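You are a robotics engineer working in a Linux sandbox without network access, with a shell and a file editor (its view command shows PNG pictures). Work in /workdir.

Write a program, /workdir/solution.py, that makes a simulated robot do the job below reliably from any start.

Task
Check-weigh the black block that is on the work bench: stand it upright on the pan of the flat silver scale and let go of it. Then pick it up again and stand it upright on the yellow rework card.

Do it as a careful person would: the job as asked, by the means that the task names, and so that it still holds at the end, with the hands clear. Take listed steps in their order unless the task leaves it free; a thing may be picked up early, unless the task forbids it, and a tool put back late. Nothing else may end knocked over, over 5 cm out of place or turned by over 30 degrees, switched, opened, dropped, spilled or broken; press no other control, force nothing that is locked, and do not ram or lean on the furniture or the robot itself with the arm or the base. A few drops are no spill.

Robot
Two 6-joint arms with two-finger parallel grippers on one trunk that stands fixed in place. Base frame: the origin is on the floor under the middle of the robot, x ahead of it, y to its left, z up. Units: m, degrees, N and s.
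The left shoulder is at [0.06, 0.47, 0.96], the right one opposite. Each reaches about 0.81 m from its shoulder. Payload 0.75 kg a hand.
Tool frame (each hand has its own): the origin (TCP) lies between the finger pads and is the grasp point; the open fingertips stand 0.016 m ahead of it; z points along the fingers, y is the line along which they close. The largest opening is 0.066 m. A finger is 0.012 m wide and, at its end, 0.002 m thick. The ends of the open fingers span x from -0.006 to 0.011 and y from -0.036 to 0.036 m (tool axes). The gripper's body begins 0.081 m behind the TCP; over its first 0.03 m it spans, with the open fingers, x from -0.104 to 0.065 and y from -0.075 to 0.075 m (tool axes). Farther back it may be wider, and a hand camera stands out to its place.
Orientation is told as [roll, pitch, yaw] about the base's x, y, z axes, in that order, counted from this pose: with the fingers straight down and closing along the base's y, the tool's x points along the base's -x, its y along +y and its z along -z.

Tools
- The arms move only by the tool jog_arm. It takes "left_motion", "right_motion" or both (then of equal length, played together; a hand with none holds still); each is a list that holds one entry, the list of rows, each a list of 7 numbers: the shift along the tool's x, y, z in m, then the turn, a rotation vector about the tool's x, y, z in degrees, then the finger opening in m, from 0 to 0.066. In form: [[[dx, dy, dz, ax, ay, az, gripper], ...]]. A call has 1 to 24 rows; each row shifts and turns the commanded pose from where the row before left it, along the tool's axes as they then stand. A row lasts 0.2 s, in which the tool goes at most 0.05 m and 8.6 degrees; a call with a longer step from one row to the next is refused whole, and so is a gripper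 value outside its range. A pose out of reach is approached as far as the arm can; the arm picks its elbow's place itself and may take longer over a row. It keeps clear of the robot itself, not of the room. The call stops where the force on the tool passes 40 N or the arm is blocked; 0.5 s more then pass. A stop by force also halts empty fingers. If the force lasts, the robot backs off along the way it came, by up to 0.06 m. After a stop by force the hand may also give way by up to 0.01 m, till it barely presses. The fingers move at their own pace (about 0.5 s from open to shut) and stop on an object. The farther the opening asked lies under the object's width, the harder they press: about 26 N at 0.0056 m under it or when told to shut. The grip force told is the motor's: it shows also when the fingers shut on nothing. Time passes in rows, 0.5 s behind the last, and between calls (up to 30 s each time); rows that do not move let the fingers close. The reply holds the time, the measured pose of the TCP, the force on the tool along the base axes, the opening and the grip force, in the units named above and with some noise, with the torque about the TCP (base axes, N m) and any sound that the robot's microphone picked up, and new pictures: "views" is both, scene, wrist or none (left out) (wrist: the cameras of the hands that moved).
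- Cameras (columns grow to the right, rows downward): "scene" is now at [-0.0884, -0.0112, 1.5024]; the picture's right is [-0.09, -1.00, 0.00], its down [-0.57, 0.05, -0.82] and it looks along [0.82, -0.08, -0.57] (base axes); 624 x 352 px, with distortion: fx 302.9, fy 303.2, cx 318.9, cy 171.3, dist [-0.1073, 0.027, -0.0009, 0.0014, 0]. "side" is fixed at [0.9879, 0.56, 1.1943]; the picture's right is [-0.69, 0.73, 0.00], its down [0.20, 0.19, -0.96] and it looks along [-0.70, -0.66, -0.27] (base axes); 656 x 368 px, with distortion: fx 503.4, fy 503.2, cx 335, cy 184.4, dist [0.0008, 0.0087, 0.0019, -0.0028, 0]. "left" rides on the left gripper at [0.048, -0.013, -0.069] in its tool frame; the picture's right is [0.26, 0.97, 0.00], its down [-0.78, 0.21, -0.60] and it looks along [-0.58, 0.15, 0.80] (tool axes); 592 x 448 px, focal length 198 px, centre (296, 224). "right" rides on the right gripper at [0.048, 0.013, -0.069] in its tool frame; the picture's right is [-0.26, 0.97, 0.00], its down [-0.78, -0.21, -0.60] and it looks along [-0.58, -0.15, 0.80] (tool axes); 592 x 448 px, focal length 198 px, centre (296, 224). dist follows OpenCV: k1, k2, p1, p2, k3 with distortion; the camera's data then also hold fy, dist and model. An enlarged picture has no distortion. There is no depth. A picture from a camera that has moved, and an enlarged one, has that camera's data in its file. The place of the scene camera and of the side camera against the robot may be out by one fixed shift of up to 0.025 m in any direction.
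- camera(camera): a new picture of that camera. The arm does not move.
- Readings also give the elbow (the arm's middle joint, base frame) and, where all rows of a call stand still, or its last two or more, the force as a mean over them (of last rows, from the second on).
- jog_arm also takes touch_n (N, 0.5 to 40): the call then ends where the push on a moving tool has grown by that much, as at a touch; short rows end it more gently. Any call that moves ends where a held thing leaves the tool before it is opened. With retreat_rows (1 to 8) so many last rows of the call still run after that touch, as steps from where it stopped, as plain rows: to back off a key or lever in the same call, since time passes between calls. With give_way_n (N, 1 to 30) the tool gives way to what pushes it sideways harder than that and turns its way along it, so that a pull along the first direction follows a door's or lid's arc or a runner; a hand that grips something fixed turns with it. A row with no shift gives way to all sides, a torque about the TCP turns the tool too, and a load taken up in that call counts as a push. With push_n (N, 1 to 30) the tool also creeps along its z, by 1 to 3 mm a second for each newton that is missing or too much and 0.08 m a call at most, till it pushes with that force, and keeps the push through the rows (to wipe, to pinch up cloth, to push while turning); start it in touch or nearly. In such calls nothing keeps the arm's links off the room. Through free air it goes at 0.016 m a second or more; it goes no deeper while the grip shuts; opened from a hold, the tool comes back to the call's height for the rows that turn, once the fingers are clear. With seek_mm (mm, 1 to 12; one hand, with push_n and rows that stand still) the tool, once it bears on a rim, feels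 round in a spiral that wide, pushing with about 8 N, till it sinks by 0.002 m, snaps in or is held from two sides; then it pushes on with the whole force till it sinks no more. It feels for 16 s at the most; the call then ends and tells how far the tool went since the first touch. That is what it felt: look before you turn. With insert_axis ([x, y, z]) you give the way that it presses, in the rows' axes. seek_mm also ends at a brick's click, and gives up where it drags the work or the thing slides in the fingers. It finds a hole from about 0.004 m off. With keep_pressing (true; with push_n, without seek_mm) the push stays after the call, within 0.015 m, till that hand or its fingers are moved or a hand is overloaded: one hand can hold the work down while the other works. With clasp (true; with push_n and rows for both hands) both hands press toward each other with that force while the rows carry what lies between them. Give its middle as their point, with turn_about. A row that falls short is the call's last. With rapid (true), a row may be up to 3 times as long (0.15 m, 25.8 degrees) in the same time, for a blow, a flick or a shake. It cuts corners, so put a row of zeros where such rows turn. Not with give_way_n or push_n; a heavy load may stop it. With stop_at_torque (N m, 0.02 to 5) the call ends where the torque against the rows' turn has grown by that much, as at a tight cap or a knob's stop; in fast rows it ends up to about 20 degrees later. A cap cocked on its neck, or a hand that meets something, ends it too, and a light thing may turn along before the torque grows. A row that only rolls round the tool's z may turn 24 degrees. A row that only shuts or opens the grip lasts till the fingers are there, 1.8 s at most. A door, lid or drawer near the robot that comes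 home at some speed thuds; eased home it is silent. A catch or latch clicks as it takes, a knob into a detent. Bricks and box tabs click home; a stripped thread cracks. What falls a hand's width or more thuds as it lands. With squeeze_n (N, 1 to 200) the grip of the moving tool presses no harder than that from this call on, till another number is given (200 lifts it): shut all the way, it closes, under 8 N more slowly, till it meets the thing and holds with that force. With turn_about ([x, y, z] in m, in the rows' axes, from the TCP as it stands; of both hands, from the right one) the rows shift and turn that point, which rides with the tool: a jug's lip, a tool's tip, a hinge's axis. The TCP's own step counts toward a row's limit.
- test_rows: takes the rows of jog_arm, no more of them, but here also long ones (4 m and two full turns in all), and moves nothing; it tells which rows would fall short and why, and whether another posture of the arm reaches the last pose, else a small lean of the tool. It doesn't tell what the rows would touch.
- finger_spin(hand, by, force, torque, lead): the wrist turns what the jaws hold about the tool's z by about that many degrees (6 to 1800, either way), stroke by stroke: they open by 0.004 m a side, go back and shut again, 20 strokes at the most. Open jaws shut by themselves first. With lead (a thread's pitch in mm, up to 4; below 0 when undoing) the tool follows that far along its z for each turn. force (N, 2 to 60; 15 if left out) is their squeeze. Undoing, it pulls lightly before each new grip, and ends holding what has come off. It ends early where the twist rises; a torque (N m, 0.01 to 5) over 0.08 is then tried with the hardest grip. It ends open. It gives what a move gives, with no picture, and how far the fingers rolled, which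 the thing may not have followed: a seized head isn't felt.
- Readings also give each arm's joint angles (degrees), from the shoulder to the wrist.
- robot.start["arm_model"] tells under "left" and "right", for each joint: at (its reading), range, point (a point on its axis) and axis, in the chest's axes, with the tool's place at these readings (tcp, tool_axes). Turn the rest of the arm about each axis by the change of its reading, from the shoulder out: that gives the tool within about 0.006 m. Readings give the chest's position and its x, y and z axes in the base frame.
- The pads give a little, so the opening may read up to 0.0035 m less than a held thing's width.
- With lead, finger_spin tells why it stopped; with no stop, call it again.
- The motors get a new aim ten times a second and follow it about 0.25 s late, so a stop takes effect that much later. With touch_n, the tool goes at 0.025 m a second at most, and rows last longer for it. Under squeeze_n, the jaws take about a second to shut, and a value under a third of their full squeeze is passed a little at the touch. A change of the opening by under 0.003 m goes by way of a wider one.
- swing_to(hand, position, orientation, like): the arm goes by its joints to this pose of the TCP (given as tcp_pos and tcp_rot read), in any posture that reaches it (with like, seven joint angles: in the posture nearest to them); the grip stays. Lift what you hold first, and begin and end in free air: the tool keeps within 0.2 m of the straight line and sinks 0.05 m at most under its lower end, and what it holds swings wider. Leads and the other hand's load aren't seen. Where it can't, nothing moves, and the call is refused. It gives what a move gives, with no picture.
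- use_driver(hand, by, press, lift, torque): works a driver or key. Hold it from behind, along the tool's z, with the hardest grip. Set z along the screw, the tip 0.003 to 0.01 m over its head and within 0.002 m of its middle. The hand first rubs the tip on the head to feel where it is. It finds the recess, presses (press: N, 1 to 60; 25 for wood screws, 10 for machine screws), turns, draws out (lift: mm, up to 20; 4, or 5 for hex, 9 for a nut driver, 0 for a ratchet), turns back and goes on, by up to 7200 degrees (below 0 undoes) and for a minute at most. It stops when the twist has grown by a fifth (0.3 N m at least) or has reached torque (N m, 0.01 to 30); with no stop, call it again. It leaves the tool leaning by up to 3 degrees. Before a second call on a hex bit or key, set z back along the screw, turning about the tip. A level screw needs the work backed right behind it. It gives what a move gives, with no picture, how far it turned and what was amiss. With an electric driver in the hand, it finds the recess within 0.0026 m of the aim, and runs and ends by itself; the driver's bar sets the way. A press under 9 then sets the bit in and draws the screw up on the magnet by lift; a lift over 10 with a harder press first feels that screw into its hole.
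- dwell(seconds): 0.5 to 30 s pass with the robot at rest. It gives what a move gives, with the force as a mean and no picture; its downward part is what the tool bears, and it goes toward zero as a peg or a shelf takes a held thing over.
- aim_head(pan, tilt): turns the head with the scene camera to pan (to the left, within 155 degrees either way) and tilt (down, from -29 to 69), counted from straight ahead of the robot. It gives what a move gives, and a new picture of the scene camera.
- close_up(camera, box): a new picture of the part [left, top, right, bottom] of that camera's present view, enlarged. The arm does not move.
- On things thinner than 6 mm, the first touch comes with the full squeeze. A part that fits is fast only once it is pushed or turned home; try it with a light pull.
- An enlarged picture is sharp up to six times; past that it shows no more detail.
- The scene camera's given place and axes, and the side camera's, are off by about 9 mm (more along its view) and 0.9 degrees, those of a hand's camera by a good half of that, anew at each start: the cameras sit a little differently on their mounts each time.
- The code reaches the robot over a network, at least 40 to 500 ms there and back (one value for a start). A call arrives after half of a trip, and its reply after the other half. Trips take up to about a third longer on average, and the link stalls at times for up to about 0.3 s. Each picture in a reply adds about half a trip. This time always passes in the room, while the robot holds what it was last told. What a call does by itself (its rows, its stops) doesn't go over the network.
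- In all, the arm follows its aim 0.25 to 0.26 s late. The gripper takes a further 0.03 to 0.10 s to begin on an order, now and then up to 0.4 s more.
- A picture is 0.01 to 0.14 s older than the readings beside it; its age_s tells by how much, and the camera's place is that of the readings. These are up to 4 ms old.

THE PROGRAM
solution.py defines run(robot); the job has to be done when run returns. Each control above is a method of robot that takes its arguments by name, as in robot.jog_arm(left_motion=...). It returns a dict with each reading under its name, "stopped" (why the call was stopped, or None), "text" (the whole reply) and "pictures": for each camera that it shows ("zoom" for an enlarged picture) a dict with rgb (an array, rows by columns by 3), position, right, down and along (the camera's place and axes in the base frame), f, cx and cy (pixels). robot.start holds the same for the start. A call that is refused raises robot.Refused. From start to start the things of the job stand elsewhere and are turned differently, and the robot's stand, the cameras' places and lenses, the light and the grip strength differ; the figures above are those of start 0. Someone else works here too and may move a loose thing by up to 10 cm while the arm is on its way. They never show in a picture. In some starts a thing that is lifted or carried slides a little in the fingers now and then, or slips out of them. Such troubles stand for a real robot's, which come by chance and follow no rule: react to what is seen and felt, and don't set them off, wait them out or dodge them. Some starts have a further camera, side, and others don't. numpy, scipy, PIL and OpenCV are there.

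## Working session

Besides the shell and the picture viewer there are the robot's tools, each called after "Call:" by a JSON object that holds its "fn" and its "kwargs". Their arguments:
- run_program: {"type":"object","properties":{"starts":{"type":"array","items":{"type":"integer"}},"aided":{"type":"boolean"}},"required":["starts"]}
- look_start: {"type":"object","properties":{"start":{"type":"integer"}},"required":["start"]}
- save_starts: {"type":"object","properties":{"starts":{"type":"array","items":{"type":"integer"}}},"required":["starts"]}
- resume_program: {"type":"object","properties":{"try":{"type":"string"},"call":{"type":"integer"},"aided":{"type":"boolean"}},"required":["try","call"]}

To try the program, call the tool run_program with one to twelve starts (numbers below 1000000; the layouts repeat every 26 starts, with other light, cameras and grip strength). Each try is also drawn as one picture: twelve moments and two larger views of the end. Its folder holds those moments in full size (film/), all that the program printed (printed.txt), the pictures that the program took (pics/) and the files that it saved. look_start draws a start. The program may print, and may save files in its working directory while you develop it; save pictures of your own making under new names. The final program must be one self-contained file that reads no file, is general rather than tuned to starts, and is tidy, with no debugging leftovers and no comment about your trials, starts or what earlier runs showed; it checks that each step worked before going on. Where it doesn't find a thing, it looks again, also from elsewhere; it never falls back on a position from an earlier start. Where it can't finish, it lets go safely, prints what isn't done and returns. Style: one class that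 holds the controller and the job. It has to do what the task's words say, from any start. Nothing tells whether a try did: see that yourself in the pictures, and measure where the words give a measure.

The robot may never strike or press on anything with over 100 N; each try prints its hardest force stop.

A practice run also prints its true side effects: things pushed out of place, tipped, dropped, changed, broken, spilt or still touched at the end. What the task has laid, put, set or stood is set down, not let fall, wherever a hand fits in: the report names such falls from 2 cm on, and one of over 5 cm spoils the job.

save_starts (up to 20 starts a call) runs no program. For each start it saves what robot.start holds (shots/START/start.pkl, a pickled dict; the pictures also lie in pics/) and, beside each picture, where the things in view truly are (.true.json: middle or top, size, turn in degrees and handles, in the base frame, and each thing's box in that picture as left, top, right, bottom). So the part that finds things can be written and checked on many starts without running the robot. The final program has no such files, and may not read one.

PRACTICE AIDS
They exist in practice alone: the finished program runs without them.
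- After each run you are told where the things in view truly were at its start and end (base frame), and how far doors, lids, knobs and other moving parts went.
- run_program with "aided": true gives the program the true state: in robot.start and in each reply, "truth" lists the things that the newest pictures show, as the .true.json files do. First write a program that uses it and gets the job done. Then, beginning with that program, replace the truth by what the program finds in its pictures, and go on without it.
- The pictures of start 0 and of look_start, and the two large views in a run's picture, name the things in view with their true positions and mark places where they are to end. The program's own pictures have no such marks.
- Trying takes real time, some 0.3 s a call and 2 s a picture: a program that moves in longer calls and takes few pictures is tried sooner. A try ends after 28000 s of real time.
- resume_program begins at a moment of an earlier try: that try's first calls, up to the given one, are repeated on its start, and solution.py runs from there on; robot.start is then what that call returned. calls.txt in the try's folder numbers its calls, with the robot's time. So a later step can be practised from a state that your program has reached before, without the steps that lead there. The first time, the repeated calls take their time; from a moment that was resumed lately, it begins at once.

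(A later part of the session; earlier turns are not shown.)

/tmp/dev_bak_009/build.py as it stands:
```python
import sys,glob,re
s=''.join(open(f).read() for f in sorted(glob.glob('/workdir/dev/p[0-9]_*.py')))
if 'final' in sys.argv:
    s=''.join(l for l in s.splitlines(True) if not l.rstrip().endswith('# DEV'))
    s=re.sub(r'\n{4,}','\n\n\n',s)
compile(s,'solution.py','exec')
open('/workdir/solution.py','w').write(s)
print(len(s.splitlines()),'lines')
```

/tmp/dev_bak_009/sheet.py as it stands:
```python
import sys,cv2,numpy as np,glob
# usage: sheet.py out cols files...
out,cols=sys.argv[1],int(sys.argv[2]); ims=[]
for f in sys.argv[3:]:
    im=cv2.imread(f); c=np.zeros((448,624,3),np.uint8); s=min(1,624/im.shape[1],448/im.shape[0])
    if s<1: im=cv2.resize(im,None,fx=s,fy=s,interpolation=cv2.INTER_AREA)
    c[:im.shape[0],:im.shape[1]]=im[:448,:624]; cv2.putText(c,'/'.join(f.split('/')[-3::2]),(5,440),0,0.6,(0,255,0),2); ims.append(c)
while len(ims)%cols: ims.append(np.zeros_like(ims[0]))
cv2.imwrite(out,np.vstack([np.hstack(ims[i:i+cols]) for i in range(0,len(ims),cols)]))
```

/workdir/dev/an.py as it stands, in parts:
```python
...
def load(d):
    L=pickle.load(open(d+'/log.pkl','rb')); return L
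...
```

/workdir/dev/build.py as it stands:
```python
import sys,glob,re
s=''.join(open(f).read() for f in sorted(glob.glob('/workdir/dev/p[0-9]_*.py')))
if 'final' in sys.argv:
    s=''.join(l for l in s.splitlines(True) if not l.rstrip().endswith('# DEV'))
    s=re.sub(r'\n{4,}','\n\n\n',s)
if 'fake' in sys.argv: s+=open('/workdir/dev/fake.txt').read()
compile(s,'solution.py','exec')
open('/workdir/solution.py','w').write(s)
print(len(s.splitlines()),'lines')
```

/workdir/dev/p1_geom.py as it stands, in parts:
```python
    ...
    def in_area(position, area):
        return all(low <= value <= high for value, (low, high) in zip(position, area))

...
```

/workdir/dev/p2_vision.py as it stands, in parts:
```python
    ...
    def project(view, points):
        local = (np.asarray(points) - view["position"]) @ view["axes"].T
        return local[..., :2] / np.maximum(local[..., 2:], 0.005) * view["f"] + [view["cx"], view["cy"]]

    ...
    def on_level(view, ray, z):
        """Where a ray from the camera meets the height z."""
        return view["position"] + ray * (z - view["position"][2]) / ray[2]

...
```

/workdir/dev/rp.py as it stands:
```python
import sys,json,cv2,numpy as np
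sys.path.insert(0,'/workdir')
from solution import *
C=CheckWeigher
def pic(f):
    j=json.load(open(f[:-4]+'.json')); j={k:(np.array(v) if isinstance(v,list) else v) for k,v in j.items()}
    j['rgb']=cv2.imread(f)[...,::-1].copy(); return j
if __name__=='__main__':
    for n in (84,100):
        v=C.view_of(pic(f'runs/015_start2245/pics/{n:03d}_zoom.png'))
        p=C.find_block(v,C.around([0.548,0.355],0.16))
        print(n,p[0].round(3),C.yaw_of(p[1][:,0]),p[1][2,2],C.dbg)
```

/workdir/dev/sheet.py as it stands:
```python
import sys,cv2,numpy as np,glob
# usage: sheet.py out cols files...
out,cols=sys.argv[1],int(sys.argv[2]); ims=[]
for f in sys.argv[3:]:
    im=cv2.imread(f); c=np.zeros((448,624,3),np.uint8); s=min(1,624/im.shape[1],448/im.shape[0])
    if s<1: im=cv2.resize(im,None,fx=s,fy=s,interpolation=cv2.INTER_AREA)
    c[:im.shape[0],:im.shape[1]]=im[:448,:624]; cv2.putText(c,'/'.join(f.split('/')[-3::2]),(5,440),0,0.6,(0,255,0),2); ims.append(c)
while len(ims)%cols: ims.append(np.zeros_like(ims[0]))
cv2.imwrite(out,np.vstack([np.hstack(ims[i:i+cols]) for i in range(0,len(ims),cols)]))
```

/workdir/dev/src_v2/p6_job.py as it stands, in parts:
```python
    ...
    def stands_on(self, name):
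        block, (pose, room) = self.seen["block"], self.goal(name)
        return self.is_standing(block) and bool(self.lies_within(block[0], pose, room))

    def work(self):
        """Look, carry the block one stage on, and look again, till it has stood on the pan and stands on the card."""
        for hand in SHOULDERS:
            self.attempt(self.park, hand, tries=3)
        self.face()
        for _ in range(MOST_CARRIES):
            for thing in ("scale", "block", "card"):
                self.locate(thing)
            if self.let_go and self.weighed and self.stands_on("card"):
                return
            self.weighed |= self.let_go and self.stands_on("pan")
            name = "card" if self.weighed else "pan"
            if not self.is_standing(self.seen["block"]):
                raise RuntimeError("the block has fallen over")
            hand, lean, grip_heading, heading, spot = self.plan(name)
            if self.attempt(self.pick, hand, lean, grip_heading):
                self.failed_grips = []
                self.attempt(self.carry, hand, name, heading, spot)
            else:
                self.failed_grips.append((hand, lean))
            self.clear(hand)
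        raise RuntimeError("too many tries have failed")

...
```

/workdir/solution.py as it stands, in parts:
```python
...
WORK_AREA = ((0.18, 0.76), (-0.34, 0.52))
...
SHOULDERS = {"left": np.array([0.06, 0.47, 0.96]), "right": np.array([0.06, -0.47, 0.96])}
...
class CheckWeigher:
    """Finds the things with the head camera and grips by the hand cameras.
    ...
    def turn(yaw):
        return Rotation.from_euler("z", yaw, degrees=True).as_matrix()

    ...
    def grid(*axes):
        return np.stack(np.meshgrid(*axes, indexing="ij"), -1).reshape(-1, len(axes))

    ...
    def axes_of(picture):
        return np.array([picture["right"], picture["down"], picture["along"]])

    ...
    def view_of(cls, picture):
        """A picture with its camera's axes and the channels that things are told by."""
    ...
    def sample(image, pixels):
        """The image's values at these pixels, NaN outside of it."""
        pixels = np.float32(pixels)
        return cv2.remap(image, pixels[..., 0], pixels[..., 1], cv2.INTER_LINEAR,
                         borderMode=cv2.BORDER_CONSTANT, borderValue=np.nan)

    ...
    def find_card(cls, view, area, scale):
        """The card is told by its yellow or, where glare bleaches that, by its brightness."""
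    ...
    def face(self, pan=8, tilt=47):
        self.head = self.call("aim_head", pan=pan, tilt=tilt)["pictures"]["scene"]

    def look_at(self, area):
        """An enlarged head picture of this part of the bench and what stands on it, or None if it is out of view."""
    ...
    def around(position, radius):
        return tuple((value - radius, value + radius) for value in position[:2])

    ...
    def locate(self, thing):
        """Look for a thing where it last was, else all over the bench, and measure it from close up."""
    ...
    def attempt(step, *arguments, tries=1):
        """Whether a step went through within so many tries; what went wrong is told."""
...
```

```bash
cd /workdir && python3 - <<'E'
def sub(f,a,b):
    s=open(f).read(); assert s.count(a)==1,(f,a,s.count(a)); open(f,'w').write(s.replace(a,b))
sub('dev/p6_job.py','''            for thing in ("scale", "block", "card"):
                self.locate(thing)
            if self.let_go and self.weighed and self.stands_on("card"):
                return
            self.weighed |= self.let_go and self.stands_on("pan")
            name = "card" if self.weighed else "pan"
''','''            self.locate("scale")
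            self.locate("block")
            self.weighed |= self.let_go and self.stands_on("pan")
            if self.weighed:
                self.locate("card")
                if self.let_go and self.stands_on("card"):
                    return
            else:
                self.attempt(self.locate, "card")  # The block may hide it till it is moved.
            name = "card" if self.weighed else "pan"
''')
E
python3 dev/build.py && awk 'length>120 && !/# DEV/' solution.py; cat > dev/fp5.py <<'E'
import sys,glob,numpy as np,json,pickle
sys.path.insert(0,'/workdir'); sys.path.insert(0,'/workdir/dev')
from rp import *
from multiprocessing import Pool
cv2.setNumThreads(1)
res=[r for r in pickle.load(open('dev/fp2.pkl','rb')) if r['pose'] is not None]
def job(r):
    lay=int(r['f'].split('start')[1].split('/')[0])%26
    sc={x['name']:x for x in json.load(open(f'/workdir/shots/{lay}/pics/000_scene.true.json'))['things']}['parts scale']
    scale=(np.array([*sc['centre'][:2],.868]),C.turn(sc['yaw']+90))
    p=C.find_card(C.view_of(pic(r['f'])),C.around(r['c'],.14),scale)
    return np.linalg.norm(r['pose'][0][:2]-r['card'][:2])<.05, p is not None and C.in_area(p[0],WORK_AREA), C.dbg, r['f']
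with Pool(2) as p: out=p.map(job,res)
for t in (True,False):
    o=[x for x in out if x[0]==t]; print(t,len(o),'accepted',sum(x[1] for x in o))
    for x in o:
        if x[1]!=t: print(x)
    print(np.percentile([x[2] for x in o],[0,50,100],axis=0).round(3))
E
OMP_NUM_THREADS=1 python3 dev/fp5.py
```

```text
1030 lines
True 388 accepted 388
[[0.055 0.696 0.817]
 [0.22  1.    1.   ]
 [0.366 1.    1.   ]]
False 61 accepted 0
[[0.01  0.607 0.   ]
 [0.019 0.818 0.015]
 [0.105 0.95  0.847]]
```

```bash
cd /workdir && python3 dev/build.py final && cp solution.py dev/final_v3.py && awk 'length>120' solution.py; python3 -m pyflakes solution.py 2>&1 | head; diff dev/final_v2.py solution.py
```

```text
995 lines
python3.13: No module named pyflakes
91a92,95
>     def in_area(position, area):
>         return all(low <= value <= high for value, (low, high) in zip(position, area))
> 
>     @staticmethod
300c304,305
<         top, points = cls.top_view(view, -cls.channel_image(view, "yellow"), BENCH_Z, area, cell)
---
>         image = -cls.channel_image(view, "yellow")
>         top, points = cls.top_view(view, image, BENCH_Z, area, cell)
313c318,321
<         return cls.levelled(view, pose, BENCH_Z) if score > 0.01 and share > 0.6 else None
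---
>         inside = pose[0] + cls.grid(*np.linspace(-0.45 * CARD, 0.45 * CARD, 15).T, [0.0]) @ pose[1].T
>         tints = cls.sample(image, cls.project(view, inside)[None])
>         filled = np.mean(tints > 0.06) / max(np.isfinite(tints).mean(), 0.3)
>         return cls.levelled(view, pose, BENCH_Z) if score > 0.02 and share > 0.65 and filled > 0.6 else None
368c376
<                 if not all(low <= value <= high for value, (low, high) in zip(centre, area)):
---
>                 if not cls.in_area(centre, area):
402a411,418
>     @classmethod
>     def tiles(cls, radius):
>         """Overlapping squares that cover the work area, the middle ones first."""
>         centres = cls.grid(*[np.linspace(low + 0.8 * radius, high - 0.8 * radius, int((high - low) / radius))
>                              for low, high in WORK_AREA])
>         order = np.argsort(np.linalg.norm(centres - centres.mean(axis=0), axis=1))
>         return [cls.around(centre, radius) for centre in centres[order]]
> 
410c426,437
<         return view and self.find(thing, view, area)
---
>         pose = view and self.find(thing, view, area)
>         return pose if pose and self.in_area(pose[0], WORK_AREA) else None
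> 
>     def pin_down(self, thing, areas):
>         """Search these areas in turn, and measure what is glimpsed with it in the middle of a close picture."""
>         for area in areas:
>             glimpse = self.search(thing, area)
>             for radius in (0.16, 0.12) if glimpse else ():
>                 pose = self.search(thing, self.around(glimpse[0], radius))
>                 if pose:
>                     return pose
>         return None
413,423c440,448
<         """Look for a thing where it last was, else all over the bench, and measure it from close up."""
<         (near, far), (right, left) = WORK_AREA
<         tiles = [(xs, (y - 0.24, y + 0.24)) for xs in ((near + 0.14, far + 0.04), (near - 0.04, far - 0.2))
<                  for y in np.linspace(right + 0.2, left - 0.2, 3)]
<         pose = self.seen.pop(thing, None)
<         if pose:
<             pose = self.search(thing, self.around(pose[0], 0.16))
<         for pan in (None, 25, -10):
<             if pose:
<                 break
<             if pan is not None:
---
>         """Look for a thing where it last was, then all over the bench, then with the head turned.
> 
>         Each picture is exposed for what it shows, so small ones keep colours that wide ones bleach.
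>         """
>         last = self.seen.pop(thing, None)
>         everywhere = [WORK_AREA] + self.tiles(0.24) + self.tiles(0.14)
>         pose = self.pin_down(thing, ([self.around(last[0], 0.16)] if last else []) + everywhere)
>         for pan in (25, -10):
>             if not pose:
425,430c450
<             for area in [WORK_AREA] + tiles:
<                 glimpse = self.search(thing, area)
<                 pose = glimpse and self.search(thing, self.around(glimpse[0], 0.16))
<                 if pose:
<                     break
<             if pan is not None:
---
>                 glimpse = self.pin_down(thing, everywhere)
432c452
<                 pose = pose and self.search(thing, self.around(pose[0], 0.16))
---
>                 pose = glimpse and self.pin_down(thing, [self.around(glimpse[0], radius) for radius in (0.16, 0.12)])
468c488
<             taken |= self.lies_within(points, self.seen[thing], size + 0.02)
---
>             taken |= thing in self.seen and self.lies_within(points, self.seen[thing], size + 0.02)
796c816
<         too_early = not self.weighed and self.lies_within(foot, self.seen["card"], CARD + 0.08)
---
>         too_early = not self.weighed and "card" in self.seen and self.lies_within(foot, self.seen["card"], CARD + 0.08)
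943,946c963,964
<             for thing in ("scale", "block", "card"):
<                 self.locate(thing)
<             if self.let_go and self.weighed and self.stands_on("card"):
<                 return
---
>             self.locate("scale")
>             self.locate("block")
947a966,971
>             if self.weighed:
>                 self.locate("card")
>                 if self.let_go and self.stands_on("card"):
>                     return
>             else:
>                 self.attempt(self.locate, "card")  # The block may hide it till it is moved.
```

Call:
{"fn": "run_program", "kwargs": {"starts": [4056]}}

```text
start 4056: the program ran to its end; ended at 245 s after 262 calls; force stops 0; side effects: none; picture: runs/021_start4056/film.png
truly, at the start (base frame, m): black block middle [0.452, 0.044, 0.898], turned 142.0 degrees; parts scale pan top [0.509, 0.28, 0.868], turned -90.0 degrees; rework card middle [0.542, 0.061, 0.85], turned -82.0 degrees; parts scale tare button middle [0.405, 0.225, 0.869], slid to -0.0 (shut 0.0, open 0.002); parts scale middle [0.491, 0.28, 0.859], turned -90.0 degrees; plug gauge middle [0.587, 0.635, 0.856], turned -78.0 degrees
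truly, at the end (base frame, m): black block middle [0.514, 0.279, 0.916], turned 160.0 degrees; parts scale pan top [0.509, 0.28, 0.868], turned -90.0 degrees; rework card middle [0.542, 0.061, 0.85], turned -82.0 degrees; parts scale middle [0.491, 0.28, 0.859], turned -90.0 degrees; parts scale tare button middle [0.405, 0.225, 0.869], slid to -0.0 (shut 0.0, open 0.002); plug gauge middle [0.587, 0.635, 0.856], turned -78.0 degrees; oil cup middle [0.66, -0.57, 0.885], turned -90.0 degrees; stop button middle [0.775, -0.42, 0.943], slid to -0.0 (shut 0.0, open 0.004)
truly, parts that move: parts scale tare button slides from 0 (shut) to 2 (open) mm: -0 at the start, -0 to -0 on the way, -0 at the end; stop button slides from 0 (shut) to 4 (open) mm: -0 at the start, -0 to -0 on the way, -0 at the end; reset button slides from 0 (shut) to 4 (open) mm: -0 at the start, -0 to -0 on the way, -0 at the end
the card isn't in sight
Not done: the block hasn't been put on the rework card, because the card isn't in sight.
```

```bash
cd /workdir && python3 dev/build.py >/dev/null && grep -n "aim_head\|swing" runs/021_start4056/calls.txt; cat > dev/rp4.py <<'E'
import sys,glob,numpy as np
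sys.path.insert(0,'/workdir'); sys.path.insert(0,'/workdir/dev')
from rp import *
P=sys.argv[1]+'/pics/'
sc=(np.array([.46,.275,.868]),C.turn(0))
for f in sorted(glob.glob(P+'*zoom.png')):
    n=int(f[-12:-9])
    if not int(sys.argv[2])<=n<=int(sys.argv[3]): continue
    v=C.view_of(pic(f)); px=C.project(v,np.array([.51,.055,.85]))
    c=C.on_level(v,np.array([312-v['cx'],176-v['cy'],v['f']])@v['axes'],.87)
    g=v['rgb'].reshape(-1,3)
    s=''
    if (20<px[0]<600 and 20<px[1]<330):
        p=C.find_card(v,C.around([.51,.055],.14),sc); s=(None if p is None else p[0][:2].round(3).tolist(),np.round(C.dbg,3).tolist())
    print(n,round(v['f']),c[:2].round(2),'pale %.0f mean %.0f'%(v['pale'],g.mean()),s)
E
python3 dev/rp4.py runs/021_start4056 1 46
```

```text
2:2 3.3 s swing_to
4:4 8.3 s swing_to
5:5 9.7 s aim_head
41:41 35.6 s aim_head
73:73 58.6 s aim_head
74:74 60.3 s aim_head
106:106 86.5 s aim_head
161:161 158.6 s swing_to
197:197 191.7 s aim_head
229:229 217.5 s aim_head
230:230 219.1 s aim_head
262:262 244.8 s aim_head
7 453 [0.38 0.09] pale 247 mean 166 (None, [0.035, 0.128, 0.831])
8 963 [0.43 0.3 ] pale 239 mean 199 ([0.505, 0.056], [0.037, 0.978, 0.852])
9 453 [0.38 0.09] pale 247 mean 166 (None, [0.035, 0.128, 0.8])
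10 900 [0.4  0.05] pale 249 mean 193 (None, [0.034, 0.059, 0.756])
11 453 [0.38 0.09] pale 247 mean 166 (None, [0.035, 0.103, 0.818])
13 559 [0.31 0.12] pale 244 mean 158 (None, [0.037, 0.17, 0.853])
14 763 [0.52 0.11] pale 253 mean 217 (None, [0.032, 0.072, 0.636])
15 777 [0.51 0.37] pale 254 mean 213 (None, [0.037, 0.0, 1.0])
16 566 [0.3  0.37] pale 253 mean 161 (None, [0.038, 0.0, 0.884])
17 715 [ 0.53 -0.18] pale 252 mean 213 (None, [0.033, 0.022, 0.586])
18 526 [ 0.32 -0.18] pale 231 mean 152 (None, [0.048, 0.434, 0.969])
19 1204 [0.51 0.17] pale 254 mean 220 (None, [0.034, 0.019, 0.13])
20 1179 [0.51 0.04] pale 254 mean 217 (None, [0.03, 0.0, 0.59])
22 1027 [0.39 0.17] pale 252 mean 197 (None, [0.032, 0.0, 0.55])
23 1000 [0.39 0.04] pale 250 mean 198 (None, [0.033, 0.0, 0.564])
24 845 [0.27 0.17] pale 235 mean 137 
25 829 [0.27 0.04] pale 238 mean 140 
26 1388 [0.64 0.03] pale 254 mean 226 (None, [0.032, 0.415, 0.892])
27 1406 [0.64 0.17] pale 254 mean 235 
28 1034 [0.39 0.3 ] pale 254 mean 205 
29 1220 [0.52 0.3 ] pale 254 mean 232 
30 966 [ 0.4  -0.11] pale 246 mean 197 (None, [0.046, 0.0, 0.766])
32 1139 [ 0.52 -0.11] pale 250 mean 214 (None, [0.045, 0.412, 0.917])
33 1319 [ 0.64 -0.11] pale 254 mean 211 (None, [0.044, 0.917, 0.533])
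34 799 [ 0.27 -0.11] pale 236 mean 140 
35 846 [0.27 0.3 ] pale 244 mean 146 
36 1430 [0.64 0.3 ] pale 254 mean 234 
37 1049 [0.39 0.43] pale 254 mean 210 
38 1249 [0.51 0.43] pale 254 mean 229 
39 1119 [ 0.52 -0.25] pale 243 mean 216 
40 936 [ 0.4  -0.25] pale 241 mean 201 
42 1449 [0.64 0.43] pale 254 mean 228 
43 860 [0.27 0.43] pale 248 mean 155 
44 778 [ 0.27 -0.26] pale 227 mean 147 
45 1284 [ 0.64 -0.25] pale 242 mean 204 
```

```bash
cd /workdir && python3 dev/rp4.py runs/020_start4056 1 46; echo; python3 dev/rp4.py runs/021_start4056 162 176; for f in runs/020_start4056/pics/*scene.json runs/021_start4056/pics/*scene.json; do python3 -c "
import json,sys,cv2,numpy as np
j=json.load(open('$f')); im=cv2.imread('$f'[:-5]+'.png'); print('$f'[5:],np.round(j['along'],2),im.mean().round(),np.percentile(im.mean(2),[50,80,95]).round())"; done; cat runs/020_start4056/pics/008_zoom.json; ls runs/020_start4056
```

```text
8 1033 [0.49 0.07] pale 220 mean 190 ([0.505, 0.057], [0.121, 1.0, 0.98])
9 1240 [0.5  0.07] pale 221 mean 189 ([0.505, 0.057], [0.122, 0.989, 1.0])
10 1549 [0.51 0.06] pale 222 mean 187 ([0.505, 0.057], [0.127, 1.0, 1.0])
11 1868 [0.51 0.06] pale 221 mean 184 ([0.505, 0.057], [0.127, 1.0, 1.0])
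12 2291 [0.51 0.06] pale 221 mean 184 ([0.505, 0.057], [0.128, 1.0, 1.0])
13 1676 [0.56 0.11] pale 223 mean 195 ([0.505, 0.057], [0.124, 1.0, 1.0])
14 1126 [0.56 0.07] pale 222 mean 191 ([0.505, 0.057], [0.117, 1.0, 0.99])
16 909 [0.48 0.07] pale 222 mean 192 ([0.502, 0.054], [0.114, 1.0, 0.991])
17 1112 [0.49 0.06] pale 223 mean 191 ([0.502, 0.054], [0.114, 1.0, 0.992])
18 1390 [0.5  0.06] pale 224 mean 190 ([0.502, 0.054], [0.117, 1.0, 1.0])
19 1679 [0.51 0.06] pale 223 mean 189 ([0.502, 0.054], [0.119, 1.0, 1.0])
20 2124 [0.51 0.06] pale 222 mean 188 ([0.502, 0.054], [0.122, 1.0, 0.992])
21 1536 [0.55 0.11] pale 225 mean 200 ([0.502, 0.054], [0.119, 1.0, 1.0])
22 1039 [0.55 0.06] pale 223 mean 193 ([0.502, 0.054], [0.113, 1.0, 1.0])
24 965 [0.5  0.07] pale 220 mean 189 ([0.509, 0.059], [0.121, 1.0, 0.988])
25 1163 [0.5  0.07] pale 220 mean 187 ([0.509, 0.059], [0.123, 1.0, 1.0])
26 1457 [0.51 0.06] pale 221 mean 186 ([0.509, 0.059], [0.122, 0.99, 1.0])
27 1716 [0.51 0.06] pale 220 mean 183 ([0.509, 0.059], [0.125, 1.0, 1.0])
28 2128 [0.51 0.06] pale 221 mean 181 ([0.509, 0.059], [0.128, 1.0, 1.0])
29 1538 [0.56 0.11] pale 222 mean 194 ([0.509, 0.059], [0.125, 1.0, 1.0])
30 1036 [0.57 0.07] pale 221 mean 190 ([0.509, 0.059], [0.118, 1.0, 1.0])

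162 963 [0.43 0.29] pale 254 mean 189 (None, [0.031, 0.0, 0.955])
020_start4056/pics/006_scene.json [ 0.68  0.1  -0.73] 152.0 [136. 241. 254.]
020_start4056/pics/007_scene.json [ 0.68  0.1  -0.73] 152.0 [136. 241. 254.]
020_start4056/pics/015_scene.json [ 0.86  0.12 -0.5 ] 177.0 [202. 242. 253.]
020_start4056/pics/023_scene.json [ 0.5   0.07 -0.87] 140.0 [115. 242. 255.]
021_start4056/pics/000_scene.json [ 0.64 -0.08 -0.76] 131.0 [109. 225. 253.]
021_start4056/pics/006_scene.json [ 0.68  0.09 -0.73] 151.0 [135. 241. 254.]
021_start4056/pics/046_scene.json [ 0.62  0.29 -0.73] 149.0 [128. 237. 253.]
021_start4056/pics/081_scene.json [ 0.68  0.09 -0.73] 151.0 [134. 239. 253.]
021_start4056/pics/082_scene.json [ 0.67 -0.12 -0.73] 143.0 [120. 236. 252.]
021_start4056/pics/118_scene.json [ 0.67  0.1  -0.73] 151.0 [134. 241. 254.]
021_start4056/pics/222_scene.json [ 0.62  0.29 -0.73] 149.0 [128. 238. 253.]
021_start4056/pics/256_scene.json [ 0.67  0.1  -0.73] 151.0 [134. 241. 253.]
021_start4056/pics/257_scene.json [ 0.67 -0.12 -0.73] 143.0 [120. 238. 252.]
021_start4056/pics/290_scene.json [ 0.67  0.09 -0.73] 152.0 [135. 242. 254.]
{"position": [-0.1025, 0.0147, 1.4787], "right": [0.1391, -0.9903, 0.0], "down": [-0.7231, -0.1016, -0.6832], "along": [0.6766, 0.0951, -0.7302], "f": 1032.8, "cx": 277.3, "cy": 195.9, "age_s": 0.022}calls.txt
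film
film.png
pics
printed.txt
solution.py
```

```bash
cd /workdir && python3 dev/sheet.py /tmp/s.png 3 runs/020_start4056/pics/00{6_scene,7_scene,8_zoom}.png runs/021_start4056/pics/0{06_scene,08_zoom,20_zoom}.png runs/021_start4056/pics/{163,165,166}_zoom.png && python3 -c "
import cv2; im=cv2.imread('/tmp/s.png'); cv2.imwrite('/tmp/s.png',cv2.resize(im,None,fx=.8,fy=.8,interpolation=cv2.INTER_AREA))"
```

```text
[ WARN:0@0.154] global loadsave.cpp:275 findDecoder imread_('runs/021_start4056/pics/163_zoom.png'): can't open/read file: check file path/integrity
Traceback (most recent call last):
  File "/workdir/dev/sheet.py", line 5, in <module>
    im=cv2.imread(f); c=np.zeros((448,624,3),np.uint8); s=min(1,624/im.shape[1],448/im.shape[0])
                                                                    ^^^^^^^^
AttributeError: 'NoneType' object has no attribute 'shape'
```

View /tmp/s.png

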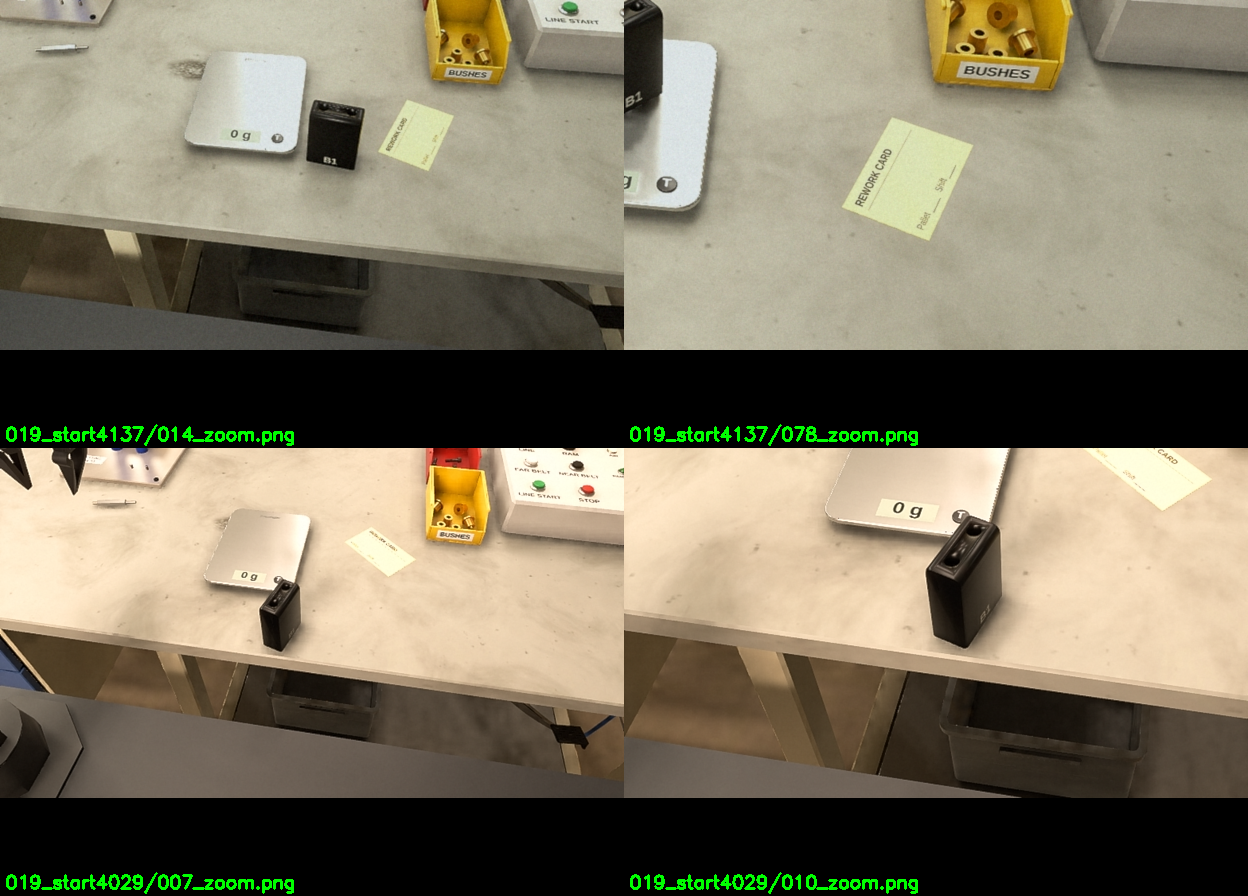

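```bash
cd /workdir && cat > dev/expo.py <<'E'
import sys,glob,numpy as np
sys.path.insert(0,'/workdir'); sys.path.insert(0,'/workdir/dev')
from rp import *
for d in sys.argv[1:]:
    out=[]
    for f in sorted(glob.glob(d+'/pics/*zoom.png')+glob.glob(d+'/pics/*scene.png')):
        P=pic(f); v=dict(P,axes=C.axes_of(P))
        pts=C.grid(np.linspace(.49,.53,5),np.linspace(-.07,-.04,5),[.85]); px=C.project(v,pts)
        if not((px>0).all() and (px<[624,350]).all()): continue
        out.append('%s%s:%d'%(f.split('/')[-1][:3],'S' if 'scene' in f else '',C.sample(np.float32(P['rgb'][...,2]),px[None]).mean()))
    print(d,' '.join(out))
E
python3 dev/expo.py runs/019_start4056 runs/020_start4056 runs/021_start4056 runs/019_start4029 runs/019_start4083; tail -40 runs/020_start4056/solution.py | head -40
```

```text
    def run(self):
        try:
            self.work()
        except RuntimeError as trouble:
            missing = "put on the rework card" if self.weighed else "weighed, nor put on the rework card"
            print(f"Not done: the block hasn't been {missing}, because {trouble}.")
        else:
            print("Done: the block was stood on the scale and now stands on the rework card.")
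    # DEV
    log = []  # DEV
    dbg = None  # DEV
    # DEV
    def record(self, name, arguments, reply):  # DEV
        self.log.append((name, arguments, reply))  # DEV
    # DEV
    def note(self, kind, **data):  # DEV
        if "view" in data: data["view"] = {k: v for k, v in data["view"].items() if k in ("position", "axes", "f", "cx", "cy")}  # DEV
        self.log.append(("note:" + kind, data, {"aims": dict(self.aims), "time": self.readings["time"]}))  # DEV


def run(robot):
    CheckWeigher.log = [("start", {}, robot.start)]  # DEV
    import pickle  # DEV
    try: return CheckWeigher(robot).run()  # DEV
    finally: pickle.dump(CheckWeigher.log, open("log.pkl", "wb"))  # DEV
    CheckWeigher(robot).run()


def run(robot):
    c = CheckWeigher.__new__(CheckWeigher)
    c.robot, c.readings = robot, {"time": 0}
    c.aims = {}
    pts = np.array([[.47, .13, .85], [.56, .0, .85], [.51, .09, .85]])
    for tilt in (47, 30, 60):
        c.face(8, tilt)
        for centre, r in (((.51, .055), .16), ((.51, .055), .13), ((.51, .055), .1), ((.51, .055), .08), ((.51, .055), .06), ((.56, .1), .1), ((.58, .055), .16)):
            v = c.look_at(c.around(centre, r))
            b = cv2.GaussianBlur(np.float32(v["rgb"][..., 2]), (0, 0), v["f"] / 300)
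            g = v["rgb"].mean(axis=2)
            print(tilt, centre, r, round(v["f"]), "mean %.0f" % g.mean(), np.percentile(g, [50, 75, 90, 95, 99]).round(), c.sample(b, c.project(v, pts)[None])[0].round())Traceback (most recent call last):
  File "/workdir/dev/expo.py", line 10, in <module>
    out.append('%s%s:%d'%(f.split('/')[-1][:3],'S' if 'scene' in f else '',C.sample(np.float32(P['rgb'][...,2]),px[None]).mean()))
               ~~~~~~~~~^~~~~~~~~~~~~~~~~~~~~~~~~~~~~~~~~~~~~~~~~~~~~~~~~~~~~~~~~~~~~~~~~~~~~~~~~~~~~~~~~~~~~~~~~~~~~~~~~~~~~~~~~
ValueError: cannot convert float NaN to integer
```

```bash
cd /workdir && sed -i 's/\[624,350\]/[615,345]/' dev/expo.py && python3 dev/expo.py runs/019_start4056 runs/020_start4056 runs/021_start4056 runs/019_start4029 runs/019_start4083 runs/019_start4137
```

```text
runs/019_start4056 000S:86 006S:221 007:216 009:216 010:217 011:216 013:217 015:217 017:216 018:216 021S:216 022:212 023:213 024:213 026:212 027:212 029S:218 030S:226 031:219 033:220 035:220 037:220 038:220 040:220 042S:221
runs/020_start4056 006S:221 007S:221 008:184 009:184 010:184 011:184 014:184 015S:220 016:183 017:183 018:183 019:183 022:183 023S:224 024:184 025:184 026:184 027:184 030:184
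runs/021_start4056 000S:86 006S:221 007:218 009:218 010:218 011:217 013:218 014:218 017:218 018:218 020:218 023:219 030:219 032:218 033:218 039:218 040:218 045:213 046S:216 047:214 048:214 049:215 051:214 052:214 053:214 054:215 056:215 057:215 058:215 059:215 060:215 066:214 067:215 068:215 075:215 076:215 080:185 081S:218 082S:227 083:221 084:221 085:221 087:222 088:221 089:222 092:222 093:222 094:222 097:222 102:222 103:222 111:222 112:222 116:222 118S:221 132:201 188:221 189:221 190:222 194:221 195:222 197:221 199:221 207:221 208:221 209:221 215:221 217:221 221:215 222S:220 223:219 224:219 225:219 227:219 228:219 229:218 230:219 231:219 232:219 233:219 234:219 235:217 241:219 242:219 243:219 249:219 250:217 255:191 256S:223 257S:229 258:223 259:223 260:223 262:224 263:223 264:223 266:223 267:223 268:223 271:223 276:223 277:223 284:223 285:223 288:223 290S:225
runs/019_start4029 000S:193 006S:190 007:182 009:182 010:182 011:182 012:182 013:182 026:182 056:182 057:182 068:182 126:182 182:173 183:173 184:172 185:173 186:173 188:172 201:34 229:138 241:134 267:177 268:178
runs/019_start4083 000S:115 006S:169 007:169 009:168 010:169 011:168 012:145 024:170 089:164 090:168 153:164 154:140 155:162 166:53 197:100 200:107 220:124 221:124
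runs/019_start4137 000S:86 006S:57 007:50 008:34 009:50 010:40 011:50 012:42 014:49 026:44 034:38 051:145 076:150 077:150 078:152 079:152 090:150 096:150 155:123 156:151 157:137 168:68 175:89 198:142 208:143 230:128 231:143 232:142
```

```bash
cd /workdir && python3 dev/build.py >/dev/null && cat >> solution.py <<'E'


def run(robot):
    c = CheckWeigher(robot)
    for hand in SHOULDERS:
        c.attempt(c.park, hand, tries=3)
    c.face()
    v = c.look_at(c.around((0.58, 0.05), 0.1))
    print("first: pale %.0f" % v["pale"])
    print("wide: pale %.0f" % c.look_at(WORK_AREA)["pale"])
    for thing in ("scale", "block", "card"):
        c.attempt(c.locate, thing)
        print(thing, thing in c.seen and c.seen[thing][0].round(3), np.round(c.dbg, 2))
E
```

```text
(no output)
```

Call:
{"fn": "run_program", "kwargs": {"starts": [4056,4029,4137,4191], "aided": true}}

```text
start 4056: the program ran to its end; ended at 99 s after 108 calls; force stops 0; side effects: none; picture: runs/022_start4056/film.png
truly, at the start (base frame, m): black block middle [0.452, 0.044, 0.898], turned 142.0 degrees; parts scale pan top [0.509, 0.28, 0.868], turned -90.0 degrees; rework card middle [0.542, 0.061, 0.85], turned -82.0 degrees; parts scale tare button middle [0.405, 0.225, 0.869], slid to -0.0 (shut 0.0, open 0.002); parts scale middle [0.491, 0.28, 0.859], turned -90.0 degrees; plug gauge middle [0.587, 0.635, 0.856], turned -78.0 degrees
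truly, at the end (base frame, m): black block middle [0.452, 0.044, 0.898], turned 142.0 degrees; parts scale pan top [0.509, 0.28, 0.868], turned -90.0 degrees; rework card middle [0.542, 0.061, 0.85], turned -82.0 degrees; parts scale middle [0.491, 0.28, 0.859], turned -90.0 degrees; parts scale tare button middle [0.405, 0.225, 0.869], slid to -0.0 (shut 0.0, open 0.002); plug gauge middle [0.587, 0.635, 0.856], turned -78.0 degrees; oil cup middle [0.66, -0.57, 0.885], turned -90.0 degrees; stop button middle [0.775, -0.42, 0.943], slid to -0.0 (shut 0.0, open 0.004); reset button middle [0.775, -0.515, 0.943], slid to -0.0 (shut 0.0, open 0.004)
truly, parts that move: parts scale tare button slides from 0 (shut) to 2 (open) mm: -0 at the start, -0 to -0 on the way, -0 at the end; stop button slides from 0 (shut) to 4 (open) mm: -0 at the start, -0 to -0 on the way, -0 at the end; reset button slides from 0 (shut) to 4 (open) mm: -0 at the start, -0 to -0 on the way, -0 at the end
first: pale 223
wide: pale 230
scale [0.428 0.269 0.868] [0.52 0.5  0.  ]
block [0.416 0.039 0.85 ] 1.86
the card isn't in sight
card False [0.09 0.09 0.61]

start 4029: the program ran to its end; ended at 18 s after 15 calls; force stops 0; side effects: none; picture: runs/022_start4029/film.png
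truly, at the start (base frame, m): black block middle [0.34, 0.128, 0.898], turned 163.0 degrees; parts scale pan top [0.548, 0.212, 0.868], turned -90.0 degrees; rework card middle [0.575, -0.022, 0.85], turned -132.0 degrees; parts scale tare button middle [0.444, 0.157, 0.869], slid to -0.0 (shut 0.0, open 0.002); parts scale middle [0.53, 0.212, 0.859], turned -90.0 degrees; pivot bush middle [0.678, -0.158, 0.863], turned -50.0 degrees
truly, at the end (base frame, m): black block middle [0.34, 0.128, 0.898], turned 163.0 degrees; parts scale pan top [0.548, 0.212, 0.868], turned -90.0 degrees; rework card middle [0.575, -0.022, 0.85], turned -132.0 degrees; oil cup middle [0.61, -0.57, 0.885], turned -90.0 degrees; parts scale middle [0.53, 0.212, 0.859], turned -90.0 degrees; plug gauge middle [0.626, 0.567, 0.856], turned -78.0 degrees; parts scale tare button middle [0.444, 0.157, 0.869], slid to -0.0 (shut 0.0, open 0.002); stop button middle [0.725, -0.42, 0.943], slid to -0.0 (shut 0.0, open 0.004); reset button middle [0.725, -0.515, 0.943], slid to -0.0 (shut 0.0, open 0.004); line start button middle [0.725, -0.325, 0.943], slid to -0.0 (shut 0.0, open 0.004); emergency stop button middle [0.725, -0.612, 0.965], slid to 0.0 (shut 0.0, open 0.007)
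truly, parts that move: parts scale tare button slides from 0 (shut) to 2 (open) mm: -0 at the start, -0 to -0 on the way, -0 at the end; stop button slides from 0 (shut) to 4 (open) mm: -0 at the start, -0 to -0 on the way, -0 at the end; reset button slides from 0 (shut) to 4 (open) mm: -0 at the start, -0 to -0 on the way, -0 at the end; line start button slides from 0 (shut) to 4 (open) mm: -0 at the start, -0 to -0 on the way, -0 at the end; emergency stop button slides from 0 (shut) to 7 (open) mm: 0 at the start, 0 to 0 on the way, 0 at the end
first: pale 204
wide: pale 206
scale [0.566 0.231 0.868] [0.64 0.64 0.01]
block [0.367 0.147 0.85 ] 1.84
card [ 0.606 -0.009  0.85 ] [0.07 1.   0.93]

start 4137: the program ran to its end; ended at 19 s after 13 calls; force stops 0; side effects: none; picture: runs/022_start4137/film.png
truly, at the start (base frame, m): black block middle [0.435, -0.009, 0.898], turned 82.0 degrees; parts scale pan top [0.548, 0.128, 0.868], turned -90.0 degrees; rework card middle [0.498, -0.135, 0.85], turned -22.0 degrees; parts scale tare button middle [0.444, 0.073, 0.869], slid to -0.0 (shut 0.0, open 0.002); parts scale middle [0.53, 0.128, 0.859], turned -90.0 degrees; pivot bush middle [0.652, -0.192, 0.863], turned -90.0 degrees; pivot bush middle [0.678, -0.208, 0.863], turned -50.0 degrees; pivot bush middle [0.677, -0.253, 0.864], turned -76.0 degrees; parts bin middle [0.71, -0.22, 0.885], turned -90.0 degrees; pivot bush middle [0.722, -0.184, 0.864], turned -131.0 degrees; pivot bush middle [0.724, -0.239, 0.864], turned 34.0 degrees
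truly, at the end (base frame, m): black block middle [0.435, -0.009, 0.898], turned 82.0 degrees; parts scale pan top [0.548, 0.128, 0.868], turned -90.0 degrees; rework card middle [0.498, -0.135, 0.85], turned -22.0 degrees; plug gauge middle [0.626, 0.483, 0.856], turned -78.0 degrees; oil cup middle [0.61, -0.62, 0.885], turned -90.0 degrees; stop button middle [0.725, -0.47, 0.943], slid to -0.0 (shut 0.0, open 0.004); line start button middle [0.725, -0.375, 0.943], slid to -0.0 (shut 0.0, open 0.004); reset button middle [0.725, -0.565, 0.943], slid to -0.0 (shut 0.0, open 0.004); parts scale middle [0.53, 0.128, 0.859], turned -90.0 degrees; pivot bush middle [0.648, -0.222, 0.863], turned -70.0 degrees; emergency stop button middle [0.725, -0.662, 0.965], slid to 0.0 (shut 0.0, open 0.007); pivot bush middle [0.677, -0.253, 0.864], turned -76.0 degrees; parts scale tare button middle [0.444, 0.073, 0.869], slid to -0.0 (shut 0.0, open 0.002)
truly, parts that move: parts scale tare button slides from 0 (shut) to 2 (open) mm: -0 at the start, -0 to -0 on the way, -0 at the end; stop button slides from 0 (shut) to 4 (open) mm: -0 at the start, -0 to -0 on the way, -0 at the end; line start button slides from 0 (shut) to 4 (open) mm: -0 at the start, -0 to -0 on the way, -0 at the end; emergency stop button slides from 0 (shut) to 7 (open) mm: 0 at the start, 0 to 0 on the way, 0 at the end; reset button slides from 0 (shut) to 4 (open) mm: -0 at the start, -0 to -0 on the way, -0 at the end
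first: pale 165
wide: pale 174
scale [0.526 0.115 0.868] [ 0.99  0.91 -0.01]
block [ 0.435 -0.021  0.85 ] 1.96
card [ 0.5   -0.149  0.85 ] [0.14 1.   1.  ]

start 4191: the program ran to its end; ended at 23 s after 13 calls; force stops 0; side effects: none; picture: runs/022_start4191/film.png
truly, at the start (base frame, m): black block middle [0.31, 0.006, 0.898], turned -157.0 degrees; parts scale pan top [0.537, 0.23, 0.868], turned -90.0 degrees; rework card middle [0.464, -0.069, 0.85], turned -21.0 degrees; parts scale tare button middle [0.433, 0.175, 0.869], slid to -0.0 (shut 0.0, open 0.002); parts scale middle [0.519, 0.23, 0.859], turned -90.0 degrees; pivot bush middle [0.602, -0.192, 0.863], turned -90.0 degrees; pivot bush middle [0.628, -0.208, 0.863], turned -50.0 degrees; pivot bush middle [0.627, -0.253, 0.864], turned -76.0 degrees
truly, at the end (base frame, m): black block middle [0.31, 0.006, 0.898], turned -157.0 degrees; parts scale pan top [0.537, 0.23, 0.868], turned -90.0 degrees; rework card middle [0.464, -0.069, 0.85], turned -21.0 degrees; oil cup middle [0.56, -0.62, 0.885], turned -90.0 degrees; stop button middle [0.675, -0.47, 0.943], slid to -0.0 (shut 0.0, open 0.004); line start button middle [0.675, -0.375, 0.943], slid to -0.0 (shut 0.0, open 0.004); parts scale middle [0.519, 0.23, 0.859], turned -90.0 degrees; parts scale tare button middle [0.433, 0.175, 0.869], slid to -0.0 (shut 0.0, open 0.002); reset button middle [0.675, -0.565, 0.943], slid to -0.0 (shut 0.0, open 0.004); plug gauge middle [0.615, 0.585, 0.856], turned -78.0 degrees; emergency stop button middle [0.675, -0.662, 0.965], slid to 0.0 (shut 0.0, open 0.007); pivot bush middle [0.598, -0.222, 0.863], turned -70.0 degrees; pivot bush middle [0.627,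 -0.253, 0.864], turned -76.0 degrees; pivot bush middle [0.602, -0.192, 0.863], turned -90.0 degrees; pivot bush middle [0.628, -0.208, 0.863], turned -50.0 degrees; near belt button middle [0.765, -0.47, 0.943], slid to -0.0 (shut 0.0, open 0.004)
truly, parts that move: parts scale tare button slides from 0 (shut) to 2 (open) mm: -0 at the start, -0 to -0 on the way, -0 at the end; stop button slides from 0 (shut) to 4 (open) mm: -0 at the start, -0 to -0 on the way, -0 at the end; line start button slides from 0 (shut) to 4 (open) mm: -0 at the start, -0 to -0 on the way, -0 at the end; reset button slides from 0 (shut) to 4 (open) mm: -0 at the start, -0 to -0 on the way, -0 at the end; emergency stop button slides from 0 (shut) to 7 (open) mm: 0 at the start, 0 to 0 on the way, 0 at the end; near belt button slides from 0 (shut) to 4 (open) mm: -0 at the start, -0 to -0 on the way, -0 at the end; far belt button slides from 0 (shut) to 4 (open) mm: -0 at the start, -0 to -0 on the way, -0 at the end
first: pale 176
wide: pale 165
scale [0.523 0.218 0.868] [ 0.96  0.64 -0.01]
block [ 0.307 -0.001  0.85 ] 1.78
card [ 0.461 -0.079  0.85 ] [0.25 1.   1.  ]
```

```bash
cd /workdir && python3 dev/build.py >/dev/null; python3 dev/rp4.py runs/022_start4056 1 34;  python3 dev/expo.py runs/022_start4056 runs/022_start4029 runs/022_start4191 | cut -c1-400; python3 dev/sheet.py /tmp/s2.png 3 $(ls runs/022_start4056/pics/*zoom.png | head -9) && python3 -c "
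import cv2; im=cv2.imread('/tmp/s2.png'); cv2.imwrite('/tmp/s2.png',cv2.resize(im,None,fx=.8,fy=.8,interpolation=cv2.INTER_AREA))"
```

```text
7 1676 [0.58 0.06] pale 223 mean 199 ([0.505, 0.057], [0.121, 1.0, 1.0])
8 453 [0.38 0.1 ] pale 230 mean 155 ([0.506, 0.057], [0.039, 1.0, 0.921])
9 453 [0.38 0.1 ] pale 246 mean 166 (None, [0.037, 0.333, 0.907])
10 963 [0.43 0.3 ] pale 254 mean 212 (None, [0.033, 0.0, 0.619])
12 453 [0.38 0.1 ] pale 246 mean 166 (None, [0.037, 0.311, 0.893])
13 900 [0.4  0.05] pale 249 mean 193 (None, [0.036, 0.057, 0.836])
14 453 [0.38 0.1 ] pale 246 mean 166 (None, [0.037, 0.311, 0.902])
15 556 [0.31 0.12] pale 243 mean 158 (None, [0.04, 0.27, 0.924])
16 758 [0.52 0.11] pale 253 mean 216 (None, [0.033, 0.176, 0.804])
18 778 [0.51 0.37] pale 254 mean 213 (None, [0.04, 0.0, 1.0])
19 566 [0.3  0.37] pale 253 mean 162 (None, [0.037, 0.0, 0.919])
20 715 [ 0.53 -0.18] pale 252 mean 212 (None, [0.036, 0.0, 0.604])
21 523 [ 0.32 -0.18] pale 229 mean 151 (None, [0.052, 0.396, 0.978])
22 1206 [0.51 0.17] pale 254 mean 220 (None, [0.034, 0.093, 0.622])
23 1179 [0.51 0.04] pale 254 mean 216 (None, [0.033, 0.0, 0.566])
25 1016 [0.39 0.17] pale 252 mean 197 (None, [0.034, 0.022, 0.583])
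26 1000 [0.39 0.04] pale 250 mean 197 (None, [0.036, 0.133, 0.898])
27 837 [0.27 0.17] pale 236 mean 138 
28 829 [0.27 0.04] pale 238 mean 140 
29 1369 [0.64 0.03] pale 254 mean 225 (None, [0.031, 0.438, 0.971])
30 1406 [0.63 0.17] pale 254 mean 234 
31 1034 [0.39 0.3 ] pale 254 mean 205 
33 1220 [0.51 0.3 ] pale 254 mean 231 
34 965 [ 0.39 -0.11] pale 245 mean 196 (None, [0.049, 0.0, 0.872])
runs/022_start4056 000S:86 006S:221 007:185 008:200 009:216 012:216 013:216 014:216 015:216 016:217 020:217 021:217 023:217 026:217 034:217 035:217 043:217 044:217 049:216 050S:217 051:212 052:213 053:213 055:213 056:213 058:213 059:214 060:213 061:213 062:214 063:213 065:213 070:213 071:213 073:214 079:213 081:213 085:193 086S:218 087S:226 088:219 089:219 090:219 092:219 093:220 094:220 097:220 0
runs/022_start4029 000S:193 006S:190 008:168 009:182 011:182 012:183 014:182 015:183 016:183 017:182
runs/022_start4191 000S:174 006S:176 007:140 008:143 009:146 012:146 013:146 014:146 015:147
```

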